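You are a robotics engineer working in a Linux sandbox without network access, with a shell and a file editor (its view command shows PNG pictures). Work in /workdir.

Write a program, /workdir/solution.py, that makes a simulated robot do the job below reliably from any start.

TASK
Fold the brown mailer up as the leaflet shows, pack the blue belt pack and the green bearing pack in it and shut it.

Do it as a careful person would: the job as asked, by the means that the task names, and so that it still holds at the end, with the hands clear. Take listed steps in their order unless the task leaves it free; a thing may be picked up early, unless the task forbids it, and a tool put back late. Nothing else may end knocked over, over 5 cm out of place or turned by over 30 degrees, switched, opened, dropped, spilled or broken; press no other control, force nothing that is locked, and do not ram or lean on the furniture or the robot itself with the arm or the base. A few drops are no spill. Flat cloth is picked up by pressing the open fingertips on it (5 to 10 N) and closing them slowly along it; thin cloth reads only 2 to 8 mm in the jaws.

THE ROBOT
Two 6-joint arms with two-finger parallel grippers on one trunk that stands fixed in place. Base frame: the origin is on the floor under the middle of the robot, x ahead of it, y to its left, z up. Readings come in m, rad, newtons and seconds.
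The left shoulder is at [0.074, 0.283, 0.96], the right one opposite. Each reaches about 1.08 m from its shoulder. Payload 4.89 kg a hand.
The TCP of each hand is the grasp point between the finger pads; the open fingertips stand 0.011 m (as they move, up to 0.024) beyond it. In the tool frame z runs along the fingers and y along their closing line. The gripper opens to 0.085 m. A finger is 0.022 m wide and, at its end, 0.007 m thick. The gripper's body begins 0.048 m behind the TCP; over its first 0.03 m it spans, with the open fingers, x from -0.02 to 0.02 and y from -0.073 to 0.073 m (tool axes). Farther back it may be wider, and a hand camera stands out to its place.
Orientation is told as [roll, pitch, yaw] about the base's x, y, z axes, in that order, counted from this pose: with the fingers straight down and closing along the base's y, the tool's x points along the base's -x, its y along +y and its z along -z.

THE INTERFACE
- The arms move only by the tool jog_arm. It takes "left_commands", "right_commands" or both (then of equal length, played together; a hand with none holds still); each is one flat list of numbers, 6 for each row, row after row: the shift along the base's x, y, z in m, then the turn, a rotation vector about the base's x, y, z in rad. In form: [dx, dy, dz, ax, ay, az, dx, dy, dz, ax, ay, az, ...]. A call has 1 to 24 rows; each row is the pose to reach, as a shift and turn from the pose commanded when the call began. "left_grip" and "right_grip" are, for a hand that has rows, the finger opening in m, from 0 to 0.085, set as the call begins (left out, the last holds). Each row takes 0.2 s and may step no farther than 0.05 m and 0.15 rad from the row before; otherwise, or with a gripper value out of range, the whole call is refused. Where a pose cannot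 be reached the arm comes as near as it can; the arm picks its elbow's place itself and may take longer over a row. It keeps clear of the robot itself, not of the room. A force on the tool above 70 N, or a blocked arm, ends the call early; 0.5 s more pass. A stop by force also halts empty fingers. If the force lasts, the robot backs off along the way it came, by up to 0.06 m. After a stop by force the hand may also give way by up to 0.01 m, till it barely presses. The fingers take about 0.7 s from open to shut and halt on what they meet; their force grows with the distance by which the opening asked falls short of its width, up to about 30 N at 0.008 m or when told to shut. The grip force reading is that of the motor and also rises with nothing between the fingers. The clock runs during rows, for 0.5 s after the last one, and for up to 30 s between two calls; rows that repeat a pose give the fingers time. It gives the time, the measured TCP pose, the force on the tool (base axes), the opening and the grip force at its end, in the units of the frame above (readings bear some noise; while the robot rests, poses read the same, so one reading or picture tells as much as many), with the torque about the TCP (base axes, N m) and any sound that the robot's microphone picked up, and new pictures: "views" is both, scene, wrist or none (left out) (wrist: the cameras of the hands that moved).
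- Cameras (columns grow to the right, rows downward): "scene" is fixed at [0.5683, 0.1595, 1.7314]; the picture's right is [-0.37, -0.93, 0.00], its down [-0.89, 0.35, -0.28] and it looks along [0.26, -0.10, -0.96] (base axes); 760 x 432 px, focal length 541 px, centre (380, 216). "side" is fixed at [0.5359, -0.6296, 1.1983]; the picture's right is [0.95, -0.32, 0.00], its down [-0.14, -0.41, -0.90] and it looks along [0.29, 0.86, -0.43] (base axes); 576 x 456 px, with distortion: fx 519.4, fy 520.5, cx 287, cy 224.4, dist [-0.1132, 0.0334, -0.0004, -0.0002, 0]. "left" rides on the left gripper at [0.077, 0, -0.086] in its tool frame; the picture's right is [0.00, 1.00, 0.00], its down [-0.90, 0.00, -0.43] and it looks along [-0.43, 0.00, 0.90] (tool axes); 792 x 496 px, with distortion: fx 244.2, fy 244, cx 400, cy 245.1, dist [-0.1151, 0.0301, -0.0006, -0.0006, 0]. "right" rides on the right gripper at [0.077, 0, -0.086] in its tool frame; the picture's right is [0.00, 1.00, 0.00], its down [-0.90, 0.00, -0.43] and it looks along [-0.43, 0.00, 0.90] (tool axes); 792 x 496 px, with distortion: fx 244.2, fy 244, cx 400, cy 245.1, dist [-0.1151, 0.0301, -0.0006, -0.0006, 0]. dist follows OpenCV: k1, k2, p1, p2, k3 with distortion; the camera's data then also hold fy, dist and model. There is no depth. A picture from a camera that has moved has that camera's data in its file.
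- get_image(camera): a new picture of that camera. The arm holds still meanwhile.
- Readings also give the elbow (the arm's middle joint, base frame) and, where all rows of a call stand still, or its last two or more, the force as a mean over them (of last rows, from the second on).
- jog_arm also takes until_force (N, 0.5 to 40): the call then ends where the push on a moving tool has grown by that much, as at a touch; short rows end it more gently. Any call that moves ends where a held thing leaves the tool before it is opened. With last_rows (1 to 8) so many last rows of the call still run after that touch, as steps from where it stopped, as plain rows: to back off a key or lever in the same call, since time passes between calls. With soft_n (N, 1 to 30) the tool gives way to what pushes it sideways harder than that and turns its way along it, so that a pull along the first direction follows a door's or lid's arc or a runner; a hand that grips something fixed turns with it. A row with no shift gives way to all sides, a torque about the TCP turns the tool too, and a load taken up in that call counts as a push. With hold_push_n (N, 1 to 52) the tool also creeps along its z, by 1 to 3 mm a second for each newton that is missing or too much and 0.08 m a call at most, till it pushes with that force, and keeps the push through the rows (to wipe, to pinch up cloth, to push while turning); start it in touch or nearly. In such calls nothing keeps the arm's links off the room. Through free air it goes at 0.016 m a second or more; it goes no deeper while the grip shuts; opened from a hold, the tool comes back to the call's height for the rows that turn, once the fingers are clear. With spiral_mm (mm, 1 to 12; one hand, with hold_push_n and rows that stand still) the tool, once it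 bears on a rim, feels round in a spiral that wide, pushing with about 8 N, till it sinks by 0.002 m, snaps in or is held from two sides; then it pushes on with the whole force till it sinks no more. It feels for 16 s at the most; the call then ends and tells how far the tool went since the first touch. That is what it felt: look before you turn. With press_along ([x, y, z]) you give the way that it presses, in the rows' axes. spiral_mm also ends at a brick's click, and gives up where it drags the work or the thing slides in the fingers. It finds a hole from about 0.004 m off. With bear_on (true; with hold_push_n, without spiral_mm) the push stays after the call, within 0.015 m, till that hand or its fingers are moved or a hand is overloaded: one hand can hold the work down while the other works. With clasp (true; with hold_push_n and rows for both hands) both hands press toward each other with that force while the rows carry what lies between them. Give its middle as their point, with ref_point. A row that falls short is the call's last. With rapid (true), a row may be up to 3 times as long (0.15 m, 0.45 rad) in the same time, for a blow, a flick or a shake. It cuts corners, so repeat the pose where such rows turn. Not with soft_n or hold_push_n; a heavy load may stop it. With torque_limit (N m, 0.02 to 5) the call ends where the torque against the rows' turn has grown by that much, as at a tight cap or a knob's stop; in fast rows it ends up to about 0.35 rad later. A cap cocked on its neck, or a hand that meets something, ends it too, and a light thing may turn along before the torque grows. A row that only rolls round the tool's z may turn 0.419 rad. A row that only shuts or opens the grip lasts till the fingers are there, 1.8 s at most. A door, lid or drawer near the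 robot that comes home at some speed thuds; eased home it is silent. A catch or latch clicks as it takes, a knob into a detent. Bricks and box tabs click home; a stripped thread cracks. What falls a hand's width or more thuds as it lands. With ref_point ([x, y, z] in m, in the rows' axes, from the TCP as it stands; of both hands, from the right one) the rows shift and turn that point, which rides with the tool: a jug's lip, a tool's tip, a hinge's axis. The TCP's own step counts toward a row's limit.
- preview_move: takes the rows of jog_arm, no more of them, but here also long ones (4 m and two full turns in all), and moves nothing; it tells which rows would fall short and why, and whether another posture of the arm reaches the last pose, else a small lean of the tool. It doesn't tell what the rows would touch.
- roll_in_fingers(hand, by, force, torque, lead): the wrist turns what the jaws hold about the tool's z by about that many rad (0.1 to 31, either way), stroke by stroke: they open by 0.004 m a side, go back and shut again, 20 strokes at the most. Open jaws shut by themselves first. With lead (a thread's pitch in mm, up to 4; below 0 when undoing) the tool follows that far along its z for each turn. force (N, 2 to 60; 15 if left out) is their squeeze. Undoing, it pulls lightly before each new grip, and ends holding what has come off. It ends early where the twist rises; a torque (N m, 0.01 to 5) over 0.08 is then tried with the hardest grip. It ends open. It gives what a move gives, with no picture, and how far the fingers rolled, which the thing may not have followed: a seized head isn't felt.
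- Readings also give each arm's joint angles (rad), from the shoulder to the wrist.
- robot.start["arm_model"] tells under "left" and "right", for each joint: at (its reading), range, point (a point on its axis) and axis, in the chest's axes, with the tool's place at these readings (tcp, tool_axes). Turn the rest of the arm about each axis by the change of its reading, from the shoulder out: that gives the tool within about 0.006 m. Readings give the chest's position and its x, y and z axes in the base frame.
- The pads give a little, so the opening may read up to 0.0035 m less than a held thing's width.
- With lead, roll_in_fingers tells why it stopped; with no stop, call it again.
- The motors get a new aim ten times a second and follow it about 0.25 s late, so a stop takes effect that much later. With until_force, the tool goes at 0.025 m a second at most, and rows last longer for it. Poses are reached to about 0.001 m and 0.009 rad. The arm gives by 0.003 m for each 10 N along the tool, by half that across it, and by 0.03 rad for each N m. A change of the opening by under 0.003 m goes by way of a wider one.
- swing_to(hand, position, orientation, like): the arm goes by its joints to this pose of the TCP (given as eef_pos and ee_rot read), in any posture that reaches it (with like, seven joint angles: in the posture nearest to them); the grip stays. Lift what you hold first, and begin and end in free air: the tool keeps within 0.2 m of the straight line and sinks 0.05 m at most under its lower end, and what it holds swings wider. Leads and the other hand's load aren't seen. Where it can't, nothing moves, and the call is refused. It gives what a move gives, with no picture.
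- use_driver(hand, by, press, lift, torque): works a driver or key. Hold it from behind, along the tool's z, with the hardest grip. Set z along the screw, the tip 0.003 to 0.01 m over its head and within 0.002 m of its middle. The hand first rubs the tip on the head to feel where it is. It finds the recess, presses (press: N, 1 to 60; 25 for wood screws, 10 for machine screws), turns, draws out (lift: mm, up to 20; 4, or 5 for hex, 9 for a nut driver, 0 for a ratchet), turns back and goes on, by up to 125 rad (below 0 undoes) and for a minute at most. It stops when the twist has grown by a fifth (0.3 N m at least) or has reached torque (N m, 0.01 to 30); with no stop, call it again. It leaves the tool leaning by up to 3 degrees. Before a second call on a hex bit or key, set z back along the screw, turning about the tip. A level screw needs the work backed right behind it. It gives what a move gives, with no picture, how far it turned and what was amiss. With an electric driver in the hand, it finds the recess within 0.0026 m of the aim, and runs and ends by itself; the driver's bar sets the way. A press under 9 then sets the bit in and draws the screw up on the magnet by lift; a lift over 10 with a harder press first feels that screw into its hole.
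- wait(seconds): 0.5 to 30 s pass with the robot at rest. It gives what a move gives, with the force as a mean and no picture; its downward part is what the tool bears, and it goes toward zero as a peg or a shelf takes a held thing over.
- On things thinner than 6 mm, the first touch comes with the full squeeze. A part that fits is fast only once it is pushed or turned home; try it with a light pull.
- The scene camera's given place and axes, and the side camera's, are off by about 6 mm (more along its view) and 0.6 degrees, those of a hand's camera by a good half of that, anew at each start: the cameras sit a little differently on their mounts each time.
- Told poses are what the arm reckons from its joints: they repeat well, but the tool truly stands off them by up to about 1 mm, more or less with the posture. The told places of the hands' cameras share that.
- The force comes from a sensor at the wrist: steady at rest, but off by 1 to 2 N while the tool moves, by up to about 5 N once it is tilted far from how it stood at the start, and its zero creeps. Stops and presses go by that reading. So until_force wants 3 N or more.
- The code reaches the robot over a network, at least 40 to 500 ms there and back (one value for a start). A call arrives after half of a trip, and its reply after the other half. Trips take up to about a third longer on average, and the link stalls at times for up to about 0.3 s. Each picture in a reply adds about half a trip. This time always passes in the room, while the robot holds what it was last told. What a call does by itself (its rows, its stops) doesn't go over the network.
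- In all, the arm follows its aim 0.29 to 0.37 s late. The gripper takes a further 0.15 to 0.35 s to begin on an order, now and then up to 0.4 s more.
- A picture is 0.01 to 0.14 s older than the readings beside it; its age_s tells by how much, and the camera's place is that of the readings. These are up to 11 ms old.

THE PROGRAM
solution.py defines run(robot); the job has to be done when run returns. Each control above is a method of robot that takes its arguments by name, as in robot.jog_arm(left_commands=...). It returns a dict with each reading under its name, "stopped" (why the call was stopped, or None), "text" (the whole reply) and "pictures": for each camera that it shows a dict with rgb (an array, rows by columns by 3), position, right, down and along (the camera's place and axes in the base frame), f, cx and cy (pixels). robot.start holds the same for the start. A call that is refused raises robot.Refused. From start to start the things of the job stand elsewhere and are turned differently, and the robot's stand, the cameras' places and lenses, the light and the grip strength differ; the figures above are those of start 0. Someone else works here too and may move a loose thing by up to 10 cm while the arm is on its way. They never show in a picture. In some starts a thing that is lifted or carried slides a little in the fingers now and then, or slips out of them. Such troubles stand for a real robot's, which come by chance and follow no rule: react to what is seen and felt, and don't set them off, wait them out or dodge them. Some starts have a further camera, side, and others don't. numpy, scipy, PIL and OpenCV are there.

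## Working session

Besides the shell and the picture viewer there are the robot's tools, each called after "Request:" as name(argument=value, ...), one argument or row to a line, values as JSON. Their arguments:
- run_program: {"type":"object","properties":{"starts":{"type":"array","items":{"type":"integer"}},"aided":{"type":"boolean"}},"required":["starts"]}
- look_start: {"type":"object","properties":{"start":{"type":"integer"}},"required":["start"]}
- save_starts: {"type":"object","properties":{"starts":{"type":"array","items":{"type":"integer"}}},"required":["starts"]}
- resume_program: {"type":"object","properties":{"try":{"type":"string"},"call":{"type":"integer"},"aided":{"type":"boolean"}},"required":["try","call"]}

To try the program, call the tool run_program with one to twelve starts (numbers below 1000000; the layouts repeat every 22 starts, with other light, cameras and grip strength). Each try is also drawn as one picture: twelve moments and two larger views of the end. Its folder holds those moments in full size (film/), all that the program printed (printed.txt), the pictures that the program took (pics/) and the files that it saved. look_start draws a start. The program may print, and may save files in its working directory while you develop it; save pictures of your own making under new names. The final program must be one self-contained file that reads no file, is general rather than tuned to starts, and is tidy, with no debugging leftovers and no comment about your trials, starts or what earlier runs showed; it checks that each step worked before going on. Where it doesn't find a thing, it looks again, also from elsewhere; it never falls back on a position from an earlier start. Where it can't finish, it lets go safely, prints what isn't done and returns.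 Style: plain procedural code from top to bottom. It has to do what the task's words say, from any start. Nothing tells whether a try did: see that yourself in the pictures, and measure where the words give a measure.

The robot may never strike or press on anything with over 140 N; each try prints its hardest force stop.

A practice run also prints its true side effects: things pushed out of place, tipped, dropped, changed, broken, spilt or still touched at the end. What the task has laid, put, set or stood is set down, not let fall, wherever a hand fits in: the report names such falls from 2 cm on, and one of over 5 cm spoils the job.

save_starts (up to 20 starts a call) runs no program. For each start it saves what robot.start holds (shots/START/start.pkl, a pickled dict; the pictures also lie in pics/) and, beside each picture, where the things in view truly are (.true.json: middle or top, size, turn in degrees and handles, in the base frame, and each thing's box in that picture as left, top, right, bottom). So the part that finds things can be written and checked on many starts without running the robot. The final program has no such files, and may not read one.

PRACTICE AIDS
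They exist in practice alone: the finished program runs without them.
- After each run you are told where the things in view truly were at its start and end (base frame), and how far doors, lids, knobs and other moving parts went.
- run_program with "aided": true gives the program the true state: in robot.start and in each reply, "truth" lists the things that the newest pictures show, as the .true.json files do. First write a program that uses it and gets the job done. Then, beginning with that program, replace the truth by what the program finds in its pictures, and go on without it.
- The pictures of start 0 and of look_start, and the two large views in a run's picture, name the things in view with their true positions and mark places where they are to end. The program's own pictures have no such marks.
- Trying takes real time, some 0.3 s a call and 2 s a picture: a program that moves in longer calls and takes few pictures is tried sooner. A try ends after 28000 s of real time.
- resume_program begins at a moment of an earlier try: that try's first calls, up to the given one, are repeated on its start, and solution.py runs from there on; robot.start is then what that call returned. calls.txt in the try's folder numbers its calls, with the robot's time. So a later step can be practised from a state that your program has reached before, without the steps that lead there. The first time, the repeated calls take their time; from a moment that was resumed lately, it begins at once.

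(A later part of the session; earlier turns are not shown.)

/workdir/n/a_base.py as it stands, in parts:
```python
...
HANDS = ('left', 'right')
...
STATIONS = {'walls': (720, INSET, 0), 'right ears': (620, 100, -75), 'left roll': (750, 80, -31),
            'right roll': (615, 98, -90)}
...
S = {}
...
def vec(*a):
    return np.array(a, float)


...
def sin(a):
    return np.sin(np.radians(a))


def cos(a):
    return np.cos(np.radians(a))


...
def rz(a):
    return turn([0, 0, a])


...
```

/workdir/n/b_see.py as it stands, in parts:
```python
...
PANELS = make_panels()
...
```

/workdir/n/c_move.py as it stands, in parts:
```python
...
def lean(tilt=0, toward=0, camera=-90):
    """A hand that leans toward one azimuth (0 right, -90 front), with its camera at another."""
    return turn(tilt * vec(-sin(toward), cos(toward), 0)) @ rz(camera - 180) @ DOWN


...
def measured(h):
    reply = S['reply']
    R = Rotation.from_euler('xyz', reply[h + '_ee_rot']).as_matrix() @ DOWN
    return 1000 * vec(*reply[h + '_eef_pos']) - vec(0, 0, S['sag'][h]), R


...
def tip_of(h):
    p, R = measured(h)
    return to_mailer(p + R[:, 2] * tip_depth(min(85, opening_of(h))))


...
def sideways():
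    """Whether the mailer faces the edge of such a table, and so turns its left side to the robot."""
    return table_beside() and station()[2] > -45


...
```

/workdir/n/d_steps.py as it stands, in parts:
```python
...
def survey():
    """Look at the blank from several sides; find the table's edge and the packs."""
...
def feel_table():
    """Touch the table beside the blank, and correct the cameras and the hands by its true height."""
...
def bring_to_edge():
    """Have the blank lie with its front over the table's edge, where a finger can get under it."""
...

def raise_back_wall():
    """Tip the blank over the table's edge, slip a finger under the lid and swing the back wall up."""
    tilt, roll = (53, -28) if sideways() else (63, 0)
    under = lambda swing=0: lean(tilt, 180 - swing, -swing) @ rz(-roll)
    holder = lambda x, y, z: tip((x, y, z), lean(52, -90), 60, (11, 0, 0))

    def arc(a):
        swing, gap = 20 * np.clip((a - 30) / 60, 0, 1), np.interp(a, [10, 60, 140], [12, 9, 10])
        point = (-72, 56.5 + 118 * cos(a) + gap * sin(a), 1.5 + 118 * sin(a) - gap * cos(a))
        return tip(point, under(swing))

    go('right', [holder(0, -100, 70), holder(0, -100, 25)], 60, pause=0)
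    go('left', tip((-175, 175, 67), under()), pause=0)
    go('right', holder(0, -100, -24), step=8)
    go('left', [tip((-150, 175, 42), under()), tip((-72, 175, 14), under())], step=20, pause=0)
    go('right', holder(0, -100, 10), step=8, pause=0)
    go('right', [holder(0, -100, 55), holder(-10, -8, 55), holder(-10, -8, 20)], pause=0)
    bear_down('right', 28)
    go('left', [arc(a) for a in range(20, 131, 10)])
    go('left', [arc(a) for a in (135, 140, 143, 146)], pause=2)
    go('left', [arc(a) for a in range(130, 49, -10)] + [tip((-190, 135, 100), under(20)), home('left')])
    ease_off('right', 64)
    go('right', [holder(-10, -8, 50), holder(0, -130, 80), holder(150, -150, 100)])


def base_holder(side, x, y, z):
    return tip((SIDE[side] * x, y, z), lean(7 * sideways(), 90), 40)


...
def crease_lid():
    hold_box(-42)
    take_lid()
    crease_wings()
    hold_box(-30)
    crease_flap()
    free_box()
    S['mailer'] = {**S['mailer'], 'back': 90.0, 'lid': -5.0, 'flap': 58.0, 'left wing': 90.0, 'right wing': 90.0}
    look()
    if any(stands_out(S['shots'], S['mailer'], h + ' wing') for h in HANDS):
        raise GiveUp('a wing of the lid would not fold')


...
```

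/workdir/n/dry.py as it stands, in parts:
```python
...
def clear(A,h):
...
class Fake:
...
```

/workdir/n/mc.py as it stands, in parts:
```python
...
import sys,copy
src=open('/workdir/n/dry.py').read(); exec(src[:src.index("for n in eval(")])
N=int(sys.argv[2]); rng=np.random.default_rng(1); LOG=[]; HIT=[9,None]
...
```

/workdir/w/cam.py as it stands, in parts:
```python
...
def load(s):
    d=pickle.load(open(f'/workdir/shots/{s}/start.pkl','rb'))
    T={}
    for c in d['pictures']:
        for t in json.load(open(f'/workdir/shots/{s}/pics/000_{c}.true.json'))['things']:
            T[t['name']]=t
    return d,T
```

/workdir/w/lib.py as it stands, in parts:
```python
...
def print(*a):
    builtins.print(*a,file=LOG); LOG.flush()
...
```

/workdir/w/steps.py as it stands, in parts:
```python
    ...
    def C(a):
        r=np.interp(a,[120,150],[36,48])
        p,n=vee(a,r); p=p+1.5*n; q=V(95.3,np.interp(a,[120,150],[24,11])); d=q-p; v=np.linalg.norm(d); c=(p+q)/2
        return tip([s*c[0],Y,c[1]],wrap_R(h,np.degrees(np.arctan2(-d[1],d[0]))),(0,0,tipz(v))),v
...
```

```bash
cd /workdir
python3 - <<'E'
import glob,re,numpy as np
for f in sorted(glob.glob('runs/04[37]_*/log.txt')+glob.glob('runs/05*/log.txt')):
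    L=re.findall(r'LOOK #\d+ (\w+) ok=\d a=\S+ \((\S+) (\S+) (\S+)\)',open(f).read())
    i=[k for k,l in enumerate(L) if l[0]=='fold_walls']
    if not i or i[0]==0: continue
    a=np.array(L[i[0]-1][1:],float); b=np.array(L[i[0]][1:],float); t=np.radians(a[2]); d=b-a
    print(f.split('/')[1][-8:].replace('start',''),'%.0f,%.0f,%.1f'%(d[0]*np.cos(t)+d[1]*np.sin(t),-d[0]*np.sin(t)+d[1]*np.cos(t),d[2]),'SIDE' if a[2]>-45 else '',end=' | ')
E
echo; cat n/tp.py; cat n/dry.py
```

```text
3_0 -2,-4,-0.1  | 3_1 -1,-4,0.1  | _10 -1,-5,0.0  | _13 -1,-6,-0.6  | _14 -1,-5,0.1  | _15 -1,-5,0.0  | _16 -0,-3,0.4  | _17 -2,-7,0.0  | 3_2 -1,-4,-0.3  | _20 -1,-4,0.3  | _21 1,-6,-0.3  | 3_6 0,-6,-0.4  | _23 -1,-3,0.2  | _25 -1,-4,0.4  | _26 -0,-7,-1.1  | _27 0,-5,0.0  | _29 -3,-5,-0.2  | _30 0,-4,0.0  | _32 -1,-4,-0.1  | _33 -1,-3,0.0  | _35 0,-5,-0.1  | _39 -2,-4,0.0  | _40 -1,-4,0.2  | _41 -2,-3,0.1  | _34 7,-9,-4.2 SIDE | 0_9 9,-10,-4.3 SIDE | 100 7,-20,-4.7 SIDE | 101 0,-4,0.1  | 102 -1,-4,0.1  | 103 -1,-3,0.2  | 104 -0,-4,-0.1  | 105 0,-3,0.0  | 106 -1,-5,-0.1  | 107 0,-3,-0.2  | 108 0,-5,0.2  | 109 0,-5,-0.1  | 110 -2,-4,0.1  | 111 -1,-3,0.0  | 112 -1,-3,-0.1  | 113 -3,-5,0.0  | 114 -1,-5,0.0  | 115 -3,-5,-0.2  | 116 -1,-4,0.0  | 117 -1,-2,-0.1  | 118 -1,-5,0.0  | 119 7,-7,-4.0 SIDE | 120 -1,-4,-0.1  | 121 -1,-3,-0.2  | 122 8,-8,-3.8 SIDE | 123 -2,-5,-0.2  | 137 -2,-4,0.0  | 141 8,-21,-4.6 SIDE | 144 7,-17,-4.4 SIDE | 
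# pack finder test on recorded runs
exec(open('/workdir/n/t.py').read())
import os
def cases():
    out=[]
    for r in sorted(glob.glob('/workdir/runs/04[1-9]_*')):
        r=r.split('/')[-1]; D=load_run(r)
        for d in D:
            if d['where'] in('spot_from_above','seek_pack') and d['c']!='scene' and d['truth']:
                for t in d['truth']:
                    for name in PACKS:
                        if t['name'].startswith(name+' b') and t['tilt']<3:
                            p=1000*vec(*t['centre']); c=1000*vec(*d['cam']['position'])
                            if np.linalg.norm((p-c)[:2])<(160 if d['where']=='spot_from_above' else 330): out.append((r,d,name,p,t['yaw']))
    return out
CS=cases(); print(len(CS))
import base64
def card(r):
    l=open('/workdir/runs/%s/states.txt'%r).read().split('\n')[-2].split(); s=pickle.loads(base64.b64decode(l[2]))
    for k in s:
        if isinstance(k,tuple): S[k]=s[k]
def test(show=4):
    E=[]
    for r,d,name,p,yaw in CS:
        card(r); d['sh']=d.get('sh') or d['shot']()
        f=find_pack([d['sh']],d['est'],name,p+vec(7,-5,0),130)
        if f is None: print('  none',r,d['n'],name,d['where']); continue
        e=rz(-yaw)@(f[1]-p); E.append((e[0],e[1],wrap(f[2]-yaw,180),f[0]))
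        if np.hypot(*e[:2])>show or abs(E[-1][2])>4: print('  ',r,d['n'],name,d['where'],np.round(E[-1],2))
    E=np.array(E); print('rms',np.sqrt((E**2).mean(0)),'min score',E[:,3].min())
if __name__=='__main__': test()
# offline dry run of the new program: kinematics only, perception replaced by truth.  python3 n/dry.py 0,1,2
import sys,os,inspect,traceback; sys.path.insert(0,'/workdir/w'); os.chdir('/tmp')
from kin import Arm,Rot
import cam as C
for f in('a_base','b_see','c_move','d_steps'): exec(compile(open('/workdir/n/%s.py'%f).read(),f,'exec'))
SK={'play','jog_arm','move_box','move','go','both','<lambda>','set_grip','press','bear_down','ease_off','fold','<listcomp>'}
def caps(A):
    x,R,P,Ax=A.fk(A.q); w2=P[4]+Ax[4]*((P[5]-P[4])@Ax[4]); el=P[2]+Ax[1]*((P[1]-P[2])@Ax[1]); z=R[:,2]
    L=[(P[1],el,.06),(el,P[2],.06),(P[2],P[3],.045),(P[3]-.04*unit(P[4]-P[3]),P[4],.045),(P[4]-.05*unit(w2-P[4]),w2,.045),(w2-.05*z,x-.07*z,.042),(x-.09*z+.075*R[:,0],x-.09*z,.025),(x-.06*z-.05*R[:,1],x-.06*z+.05*R[:,1],.02)]
    t=np.linspace(0,1,7)[:,None]
    return np.vstack([a+(b-a)*t for a,b,r in L]),np.repeat([r for a,b,r in L],7)
def boxd(P,r,lo,hi): return (np.linalg.norm(np.maximum(np.maximum(lo-P,P-hi),0),axis=1)-r).min()
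def clear(A,h):
    (P,r),(Q,q)=caps(A[h]),caps(A[OTHER[h]])
    arm=(np.linalg.norm(P[:,None]-Q,axis=2)-r[:,None]-q).min()
    beam=min(boxd(P[14:],r[14:],vec(-.1,-.56,.74),vec(.165,.56,.8)),boxd(P[14:],r[14:],vec(-.03,-.03,0),vec(.03,.03,1.8)),*(boxd(P[21:],r[21:],vec(0,y-.06,.8),vec(.12,y+.06,1.03)) for y in(-.42,.42)),(np.linalg.norm(P[28:,None]-P[:7],axis=2)-r[28:,None]-.06).min())
    c=vec(*LEAF['centre']); L=(P-c)@rz(LEAF['yaw']); sl=np.linspace(-1,1,9)
    leaf=min(boxd(L,r,vec(-.21,.075*t-.01,.142*t-.018),vec(.21,.075,.142*t+.018)) for t in sl)
    box=9
    if 'mailer' in S:
        Rr,tt=place_panels(S['mailer']); M=(np.einsum('nij,nj->ni',Rr[RIM[0][::4]],RIM[1][::4])+tt[RIM[0][::4]])/1000
        box=(np.linalg.norm(P[14:35,None]-M,axis=2)-r[14:35,None]).min()
    return arm,beam,leaf,box
class Fake:
    class Refused(Exception): pass
    def __init__(s,d):
        s.A={h:Arm(h) for h in HANDS}
        for h in HANDS: s.A[h].q=np.array(d[h+'_joint angles'])[[0,1,3,4,5,6]]
        s.c={h:(np.array(d[h+'_eef_pos']),Rot.from_euler('xyz',d[h+'_ee_rot']).as_matrix()@DOWN) for h in HANDS}
        s.w={h:.085 for h in HANDS}; s.bad={}; s.start=s.rep(); s.t=0; s.n=0; s.tt={}
    def rep(s,stopped=None,text=''):
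        r=dict(stopped=stopped,text=text)
        for h in HANDS:
            p,R=s.c[h]; r[h+'_eef_pos']=p; r[h+'_ee_rot']=Rot.from_matrix(R@DOWN.T).as_euler('xyz'); r[h+'_force']=np.zeros(3); r[h+'_grip_width']=s.w[h]
        return r
    def jog_arm(s,**k):
        st=[f.function for f in inspect.stack(0)]; fn=[f for f in st if f not in SK][0]; s.n+=1; stopped=None; t0=s.t
        for h in HANDS:
            if h+'_commands' not in k: continue
            w=k.get(h+'_grip',s.w[h]); assert 0<=w<=.085,(fn,w); s.w[h]=w; p0,Q=s.c[h]; rows=np.reshape(k[h+'_commands'],(-1,6)); assert 1<=len(rows)<=24
            if w==0: s.w[h]={'hold_ears':.005,'wrap_side':.01,'take_lid':.003,'turn_mailer':.003,'pick_up':S.get('gw',0)/1000}.get(fn,0)
            d=np.diff(np.vstack([np.zeros(6),rows]),axis=0)
            if np.linalg.norm(d[:,:3],axis=1).max()>.05 or np.linalg.norm(d[:,3:],axis=1).max()>.15: print('  ROW TOO LONG',fn,np.linalg.norm(d[:,:3],axis=1).max(),np.linalg.norm(d[:,3:],axis=1).max())
            if 'until_force' in k and ('bear_down' in st or fn=='feel_table' or fn=='latch_side'): rows=rows[-1:]*.5; stopped='touch'
            s.t=t0+.2*len(rows)+.8+(np.linalg.norm(d[:,:3],axis=1).sum()/.025 if 'until_force' in k else 0)
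            for row in rows:
                s.c[h]=(p0+row[:3],Rot.from_rotvec(row[3:]).as_matrix()@Q); e,a=s.A[h].to(*s.c[h],n=1); q=s.A[h].q
                if e>.002 and os.environ.get('V'): print('   far',fn,h,np.round(to_mailer(1000*s.c[h][0])),round(e*1000),round(reach_to_spare(h,(1000*s.c[h][0],s.c[h][1]))),np.round(q,2))
                v=[-max(e*1000,a*300),q[2],abs(np.sin(q[4])),np.minimum(q-s.A[h].rng[:,0],s.A[h].rng[:,1]-q)[[0,1,2,3,4,5]].min(),s.A[h].fk(q)[2][3:,2].min()-.74,*clear(s.A,h)]
                b=s.bad.setdefault((fn,h[0]),[(9,)]*9)
                for i,x in enumerate(v):
                    if x<b[i][0]: b[i]=(x,'%s %s q%s'%(s.n,np.round(to_mailer(1000*s.c[h][0])).astype(int) if 'mailer' in S else '',np.round(np.degrees(q)).astype(int)))
        s.tt[fn]=s.tt.get(fn,0)+s.t-t0
        return s.rep(stopped,'click' if fn=='latch_side' else '')
def take(*c): return []
def stands_out(*a): return False

def learn_card(*a): return True
if os.environ.get('X'): exec(os.environ['X'])
def find_blank():
    m=T['brown mailer']; S['mailer']=flat_mailer(m['centre'][0]*1000,m['centre'][1]*1000,m['yaw']); return None
def calibrate(s,h): return {**S['mailer'],'z':740.},1
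def find_edge(s,q): return EDGE
def look(*h,**e):
    S['shots']=[]; S['mailer']={**S['mailer'],**{k.replace('_',' '):v for k,v in e.items()}}; return True
def find_pack(shots,q,name,*a):
    if S.get(name): return S[name]
    t=[v for k,v in T.items() if k.startswith(name+' b')][0]; return 1,1000*vec(*t['centre']),t['yaw']
_pb=push_blue_back
def push_blue_back(): _pb(); S['blue']=(1,to_base((0,27,16)),S['mailer']['yaw'])
_cg=choose_grip
def choose_grip(name):
    g=_cg(name); S['gw']=g['width']; print('  ',name,np.round(pack_place(name)[0][:2]),round(pack_place(name)[1]),g and [v if isinstance(v,str) else round(v) for v in g.values()]); return g
for n in eval('[%s]'%sys.argv[1]):
    d,T=C.load(n); S.clear(); f=Fake(d); n%=22
    EDGE=(0,vec(600,10)) if n in(9,12) else (-90,vec(660 if n in(16,18) else 610,0))
    LEAF=T.get('mailer leaflet') or dict(centre=[1.12,.1,.883],yaw=-90); print('START',n)
    try: run(f)
    except Exception: traceback.print_exc()
    print('  t',round(f.t),'calls',f.n)
    for k,v in f.bad.items():
        o=[n+'=%.2f'%x[0]+(' @'+x[1]+'\n         ' if os.environ.get('W') else '') for n,x,l in zip('far elbow wrist limit low arm beam leaf box'.split(),v,(-1,.25,.25,.1,.06,.02,.03,.02,.02)) if x[0]<l]
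        if o: print('    ',*k,' '.join(o).rstrip())
    if len(sys.argv)>2: print({k:round(v) for k,v in f.tt.items()})
```

```bash
cd /workdir; cat > /tmp/bw.py <<'E'
import sys,os
sys.argv=['x','']
src=open('/workdir/n/dry.py').read(); exec(src[:src.index("for n in eval(")])
body=open('/workdir/n/d_steps.py').read(); body=body[body.index('def raise_back_wall'):body.index('def base_holder')]
body=body.replace("tilt, roll = (53, -28) if sideways() else (63, 0)","tilt, roll = TILT, ROLL").replace("lean(tilt, 180 - swing, -swing)","lean(tilt, 180 - swing - SW0*(1-swing/20), -swing - SW0*(1-swing/20))")
exec(body)
d,T=C.load(12); EDGE=(0,vec(600,10)); LEAF=T['mailer leaflet']
for ALONG in (720,745):
  for TILT,ROLL,SW0 in [(53,-28,0),(63,0,0),(63,-28,0),(63,-45,0),(63,-15,0),(58,-28,0),(63,0,-20),(63,-28,-20),(63,0,20),(63,-28,20),(63,20,0),(63,0,-35),(63,-28,-35)]:
    S.clear(); f=Fake(d); S.update(robot=f,reply=f.start,clicks=0,sag=dict.fromkeys(HANDS,0.0)); S['aim']={h:measured(h) for h in HANDS}
    STATIONS['walls']=(ALONG,32,0)
    survey(); feel_table(); bring_to_edge(); raise_back_wall()
    v=f.bad['raise_back_wall','l']
    print(ALONG,TILT,ROLL,SW0,' '.join(n+'=%.3f'%x[0] for n,x in zip('far elbow wrist limit low arm beam leaf box'.split(),v)),'|',v[6][1] if v[6][0]<.03 else '',v[2][1] if v[2][0]<.25 else '',flush=True)
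E
time python3 /tmp/bw.py
```

```text
720 53 -28 0 far=-0.111 elbow=1.201 wrist=0.983 limit=0.258 low=0.095 arm=0.058 beam=0.047 leaf=0.029 box=0.139 |  
720 63 0 0 far=-60.943 elbow=1.160 wrist=0.962 limit=0.000 low=0.046 arm=0.058 beam=0.030 leaf=0.007 box=0.113 |  
720 63 -28 0 far=-0.085 elbow=1.197 wrist=0.974 limit=0.284 low=0.046 arm=0.058 beam=0.030 leaf=0.008 box=0.113 |  
720 63 -45 0 far=-0.051 elbow=1.219 wrist=0.974 limit=0.296 low=0.046 arm=0.058 beam=0.030 leaf=0.008 box=0.113 |  
720 63 -15 0 far=-0.120 elbow=1.177 wrist=0.972 limit=0.057 low=0.046 arm=0.058 beam=0.030 leaf=0.008 box=0.113 |  
720 58 -28 0 far=-0.051 elbow=1.211 wrist=0.979 limit=0.270 low=0.071 arm=0.058 beam=0.033 leaf=0.020 box=0.125 |  
720 63 0 -20 far=-152.692 elbow=1.139 wrist=0.769 limit=0.000 low=0.047 arm=0.058 beam=0.033 leaf=0.050 box=0.107 |  
720 63 -28 -20 far=-15.603 elbow=1.179 wrist=0.758 limit=0.000 low=0.052 arm=0.058 beam=0.032 leaf=0.050 box=0.108 |  
720 63 0 20 far=-41.837 elbow=1.166 wrist=0.936 limit=0.000 low=0.047 arm=0.058 beam=0.033 leaf=-0.045 box=0.113 |  
720 63 -28 20 far=-0.085 elbow=1.215 wrist=0.939 limit=0.197 low=0.047 arm=0.058 beam=0.033 leaf=-0.045 box=0.113 |  
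720 63 20 0 far=-162.625 elbow=1.130 wrist=0.942 limit=0.000 low=0.045 arm=0.058 beam=0.031 leaf=0.003 box=0.112 |  
720 63 0 -35 far=-237.705 elbow=1.120 wrist=0.577 limit=0.000 low=0.051 arm=0.058 beam=0.033 leaf=0.054 box=0.079 |  
720 63 -28 -35 far=-108.112 elbow=1.146 wrist=0.582 limit=0.000 low=0.062 arm=0.058 beam=0.033 leaf=0.054 box=0.085 |  
745 53 -28 0 far=-0.110 elbow=1.096 wrist=0.983 limit=0.269 low=0.095 arm=0.058 beam=0.069 leaf=0.029 box=0.139 |  
745 63 0 0 far=-58.211 elbow=1.051 wrist=0.960 limit=0.000 low=0.046 arm=0.058 beam=0.055 leaf=0.008 box=0.114 |  
745 63 -28 0 far=-0.091 elbow=1.092 wrist=0.975 limit=0.293 low=0.046 arm=0.058 beam=0.055 leaf=0.008 box=0.114 |  
745 63 -45 0 far=-0.050 elbow=1.116 wrist=0.975 limit=0.352 low=0.046 arm=0.058 beam=0.055 leaf=0.008 box=0.114 |  
745 63 -15 0 far=-0.112 elbow=1.071 wrist=0.970 limit=0.066 low=0.046 arm=0.058 beam=0.055 leaf=0.008 box=0.114 |  
745 58 -28 0 far=-0.049 elbow=1.107 wrist=0.979 limit=0.280 low=0.071 arm=0.058 beam=0.058 leaf=0.020 box=0.126 |  
745 63 0 -20 far=-147.187 elbow=1.028 wrist=0.783 limit=0.000 low=0.047 arm=0.058 beam=0.055 leaf=0.039 box=0.107 |  
745 63 -28 -20 far=-8.737 elbow=1.073 wrist=0.774 limit=0.000 low=0.052 arm=0.058 beam=0.055 leaf=0.039 box=0.107 |  
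745 63 0 20 far=-38.756 elbow=1.058 wrist=0.937 limit=0.000 low=0.047 arm=0.058 beam=0.055 leaf=-0.045 box=0.114 |  
745 63 -28 20 far=-0.091 elbow=1.111 wrist=0.940 limit=0.286 low=0.047 arm=0.058 beam=0.055 leaf=-0.045 box=0.114 |  
745 63 20 0 far=-160.314 elbow=1.018 wrist=0.940 limit=0.000 low=0.045 arm=0.058 beam=0.055 leaf=0.004 box=0.113 |  
745 63 0 -35 far=-229.936 elbow=1.008 wrist=0.592 limit=0.000 low=0.051 arm=0.058 beam=0.055 leaf=0.043 box=0.079 |  
745 63 -28 -35 far=-99.162 elbow=1.037 wrist=0.595 limit=0.000 low=0.062 arm=0.058 beam=0.055 leaf=0.043 box=0.084 |  
real	0m26.759s
user	0m26.717s
sys	0m0.100s
```

```bash
cd /workdir; cat > /tmp/bw2.py <<'E'
s=open('/tmp/bw.py').read(); exec(s[:s.index('for ALONG in')])
print(np.round(np.degrees(Arm('left').rng)).tolist())
for ALONG,TILT,ROLL,SW0 in [(720,63,-15,0),(720,63,-20,-7),(720,63,-10,0)]:
    S.clear(); f=Fake(d); S.update(robot=f,reply=f.start,clicks=0,sag=dict.fromkeys(HANDS,0.0)); S['aim']={h:measured(h) for h in HANDS}
    STATIONS['walls']=(ALONG,32,0)
    survey(); feel_table(); bring_to_edge()
    j=f.jog_arm
    def jj(**k):
        r=j(**k)
        if 'left_commands' in k: print('   ',np.round(tip_of('left')),np.round(np.degrees(f.A['left'].q)),np.round(clear(f.A,'left'),3))
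        return r
    f.jog_arm=jj
    raise_back_wall()
    v=f.bad['raise_back_wall','l']
    print(ALONG,TILT,ROLL,SW0,' '.join(n+'=%.3f'%x[0] for n,x in zip('far elbow wrist limit low arm beam leaf box'.split(),v)),'\n limit',v[3][1],'\n leaf',v[7][1],flush=True)
E
python3 /tmp/bw2.py
```

```text
[[-170.0, 170.0], [-95.0, 112.0], [2.0, 164.0], [-66.0, 273.0], [-170.0, 170.0], [-175.0, 175.0]]
    [151.  70. 102.] [ 15.  52. 141. 256. 103. 172.] [0.31  0.03  0.056 0.251]
    [-175.  175.   67.] [ 11.  59. 125. 247. 100. 170.] [0.26  0.126 0.008 0.154]
    [-72. 175.  14.] [ 24.  47. 118. 228.  94. 167.] [0.081 0.154 0.142 0.129]
    [-72. -12.  98.] [ 27.  51. 114. 228.  96. 168.] [0.058 0.154 0.154 0.113]
    [-72. -36.  76.] [ 26.  21. 102. 123.  90. 116.] [0.126 0.233 0.309 0.355]Traceback (most recent call last):
  File "/tmp/bw2.py", line 14, in <module>
    v=f.bad['raise_back_wall','l']
      ~~~~~^^^^^^^^^^^^^^^^^^^^^^^
KeyError: ('raise_back_wall', 'l')
```

```bash
cd /workdir; cat > /tmp/bw3.py <<'E'
s=open('/tmp/bw.py').read(); exec(s[:s.index('for ALONG in')])
from matplotlib.path import Path
pts=[]
for dd in np.arange(0,100,2.):
    hw=np.interp(dd,[0,30,37,51,88,100],[7,8,14,32,62,62]); hx=11 if dd<37 else 18
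    for yy in np.linspace(-hw,hw,9): pts+=[(hx,yy,-dd),(-hx,yy,-dd)]
pts=np.array(pts); polys=[Path(np.array(PANELS[n][3])) for n in('lid','left wing','flap','back','left back ear')]
def rest(tilt,roll,sw,x=-72,y=175,z=14):
    R=lean(tilt,180-sw,-sw)@rz(-roll); P=vec(x,y,z)+pts@R.T
    a=np.degrees(np.arctan2(P[:,2],P[:,1]+32)); r=np.hypot(P[:,2],P[:,1]+32)-32
    ins=np.any([p.contains_points(np.c_[P[:,0],r]) for p in polys],0); i=np.argmax(a*ins)
    return '%.1f at %s'%(a[i],np.round(P[i]))
for c in [(63,0,0),(53,-28,0),(63,-28,0),(60,-20,0),(63,-20,0),(63,-24,-6),(61,-22,-4),(63,-28,-8),(63,-28,-8,-72,185),(63,-24,-6,-72,165),(66,-24,-6)]: print(c,rest(*c))
for ALONG,TILT,ROLL,SW0 in [(720,63,-24,-6),(720,63,-28,-8),(720,61,-22,-4),(720,63,-24,-4),(735,63,-24,-6)]:
    S.clear(); f=Fake(d); S.update(robot=f,reply=f.start,clicks=0,sag=dict.fromkeys(HANDS,0.0)); S['aim']={h:measured(h) for h in HANDS}
    STATIONS['walls']=(ALONG,32,0)
    survey(); feel_table(); bring_to_edge(); raise_back_wall()
    v=f.bad['raise_back_wall','l']
    print(ALONG,TILT,ROLL,SW0,' '.join(n+'=%.3f'%x[0] for n,x in zip('far elbow wrist limit low arm beam leaf box'.split(),v)),'\n limit',v[3][1],' leaf',v[7][1],flush=True)
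E
python3 /tmp/bw3.py
```

```text
Traceback (most recent call last):
  File "/tmp/bw3.py", line 2, in <module>
    from matplotlib.path import Path
ModuleNotFoundError: No module named 'matplotlib'
```

```bash
cd /workdir; python3 - <<'E'
s=open('/tmp/bw3.py').read()
s=s.replace("from matplotlib.path import Path","""class Path:
    def __init__(s,a): s.a=a.astype(np.float32)
    def contains_points(s,P): return np.array([cv2.pointPolygonTest(s.a,(float(x),float(y)),False)>=0 for x,y in P])""")
open('/tmp/bw3.py','w').write(s)
E
python3 /tmp/bw3.py
```

```text
(63, 0, 0) 19.3 at [-119.  134.   58.]
(53, -28, 0) 22.2 at [-130.  180.   87.]
(63, -28, 0) 18.0 at [-130.  178.   68.]
(60, -20, 0) 18.5 at [-129.  182.   72.]
(63, -20, 0) 17.4 at [-128.  181.   67.]
(63, -24, -6) 18.5 at [-129.  186.   73.]
(61, -22, -4) 18.7 at [-130.  177.   71.]
(63, -28, -8) 19.0 at [-128.  182.   74.]
(63, -28, -8, -72, 185) 17.8 at [-130.  180.   68.]
(63, -24, -6, -72, 165) 19.3 at [-129.  176.   73.]
(66, -24, -6) 17.3 at [-128.  184.   67.]
720 63 -24 -6 far=-0.082 elbow=1.198 wrist=0.926 limit=0.122 low=0.047 arm=0.058 beam=0.029 leaf=0.030 box=0.113 
 limit 10 [-196  173   78] q[ 19  51 139 251 112 168]  leaf 12 [-93 173  25] q[ 14  59 123 244 108 166]
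720 63 -28 -8 far=-0.085 elbow=1.198 wrist=0.906 limit=0.161 low=0.047 arm=0.058 beam=0.030 leaf=0.037 box=0.113 
 limit 10 [-196  172   78] q[ 20  51 138 249 115 166]  leaf 12 [-93 172  25] q[ 15  59 122 242 111 163]
720 61 -22 -4 far=-0.088 elbow=1.195 wrist=0.948 limit=0.110 low=0.057 arm=0.058 beam=0.030 leaf=0.026 box=0.118 
 limit 10 [-196  174   79] q[ 17  49 140 249 109 169]  leaf 12 [-93 174  26] q[ 13  58 124 242 105 166]
720 63 -24 -4 far=-0.082 elbow=1.198 wrist=0.945 limit=0.153 low=0.047 arm=0.058 beam=0.030 leaf=0.022 box=0.113 
 limit 10 [-197  173   78] q[ 18  52 140 253 109 166]  leaf 12 [-94 173  25] q[ 13  59 124 245 105 164]
735 63 -24 -6 far=-0.086 elbow=1.137 wrist=0.931 limit=0.130 low=0.047 arm=0.058 beam=0.045 leaf=0.030 box=0.114 
 limit 10 [-196  173   78] q[ 18  51 137 249 111 168]  leaf 12 [-93 173  25] q[ 14  59 121 242 108 165]
```

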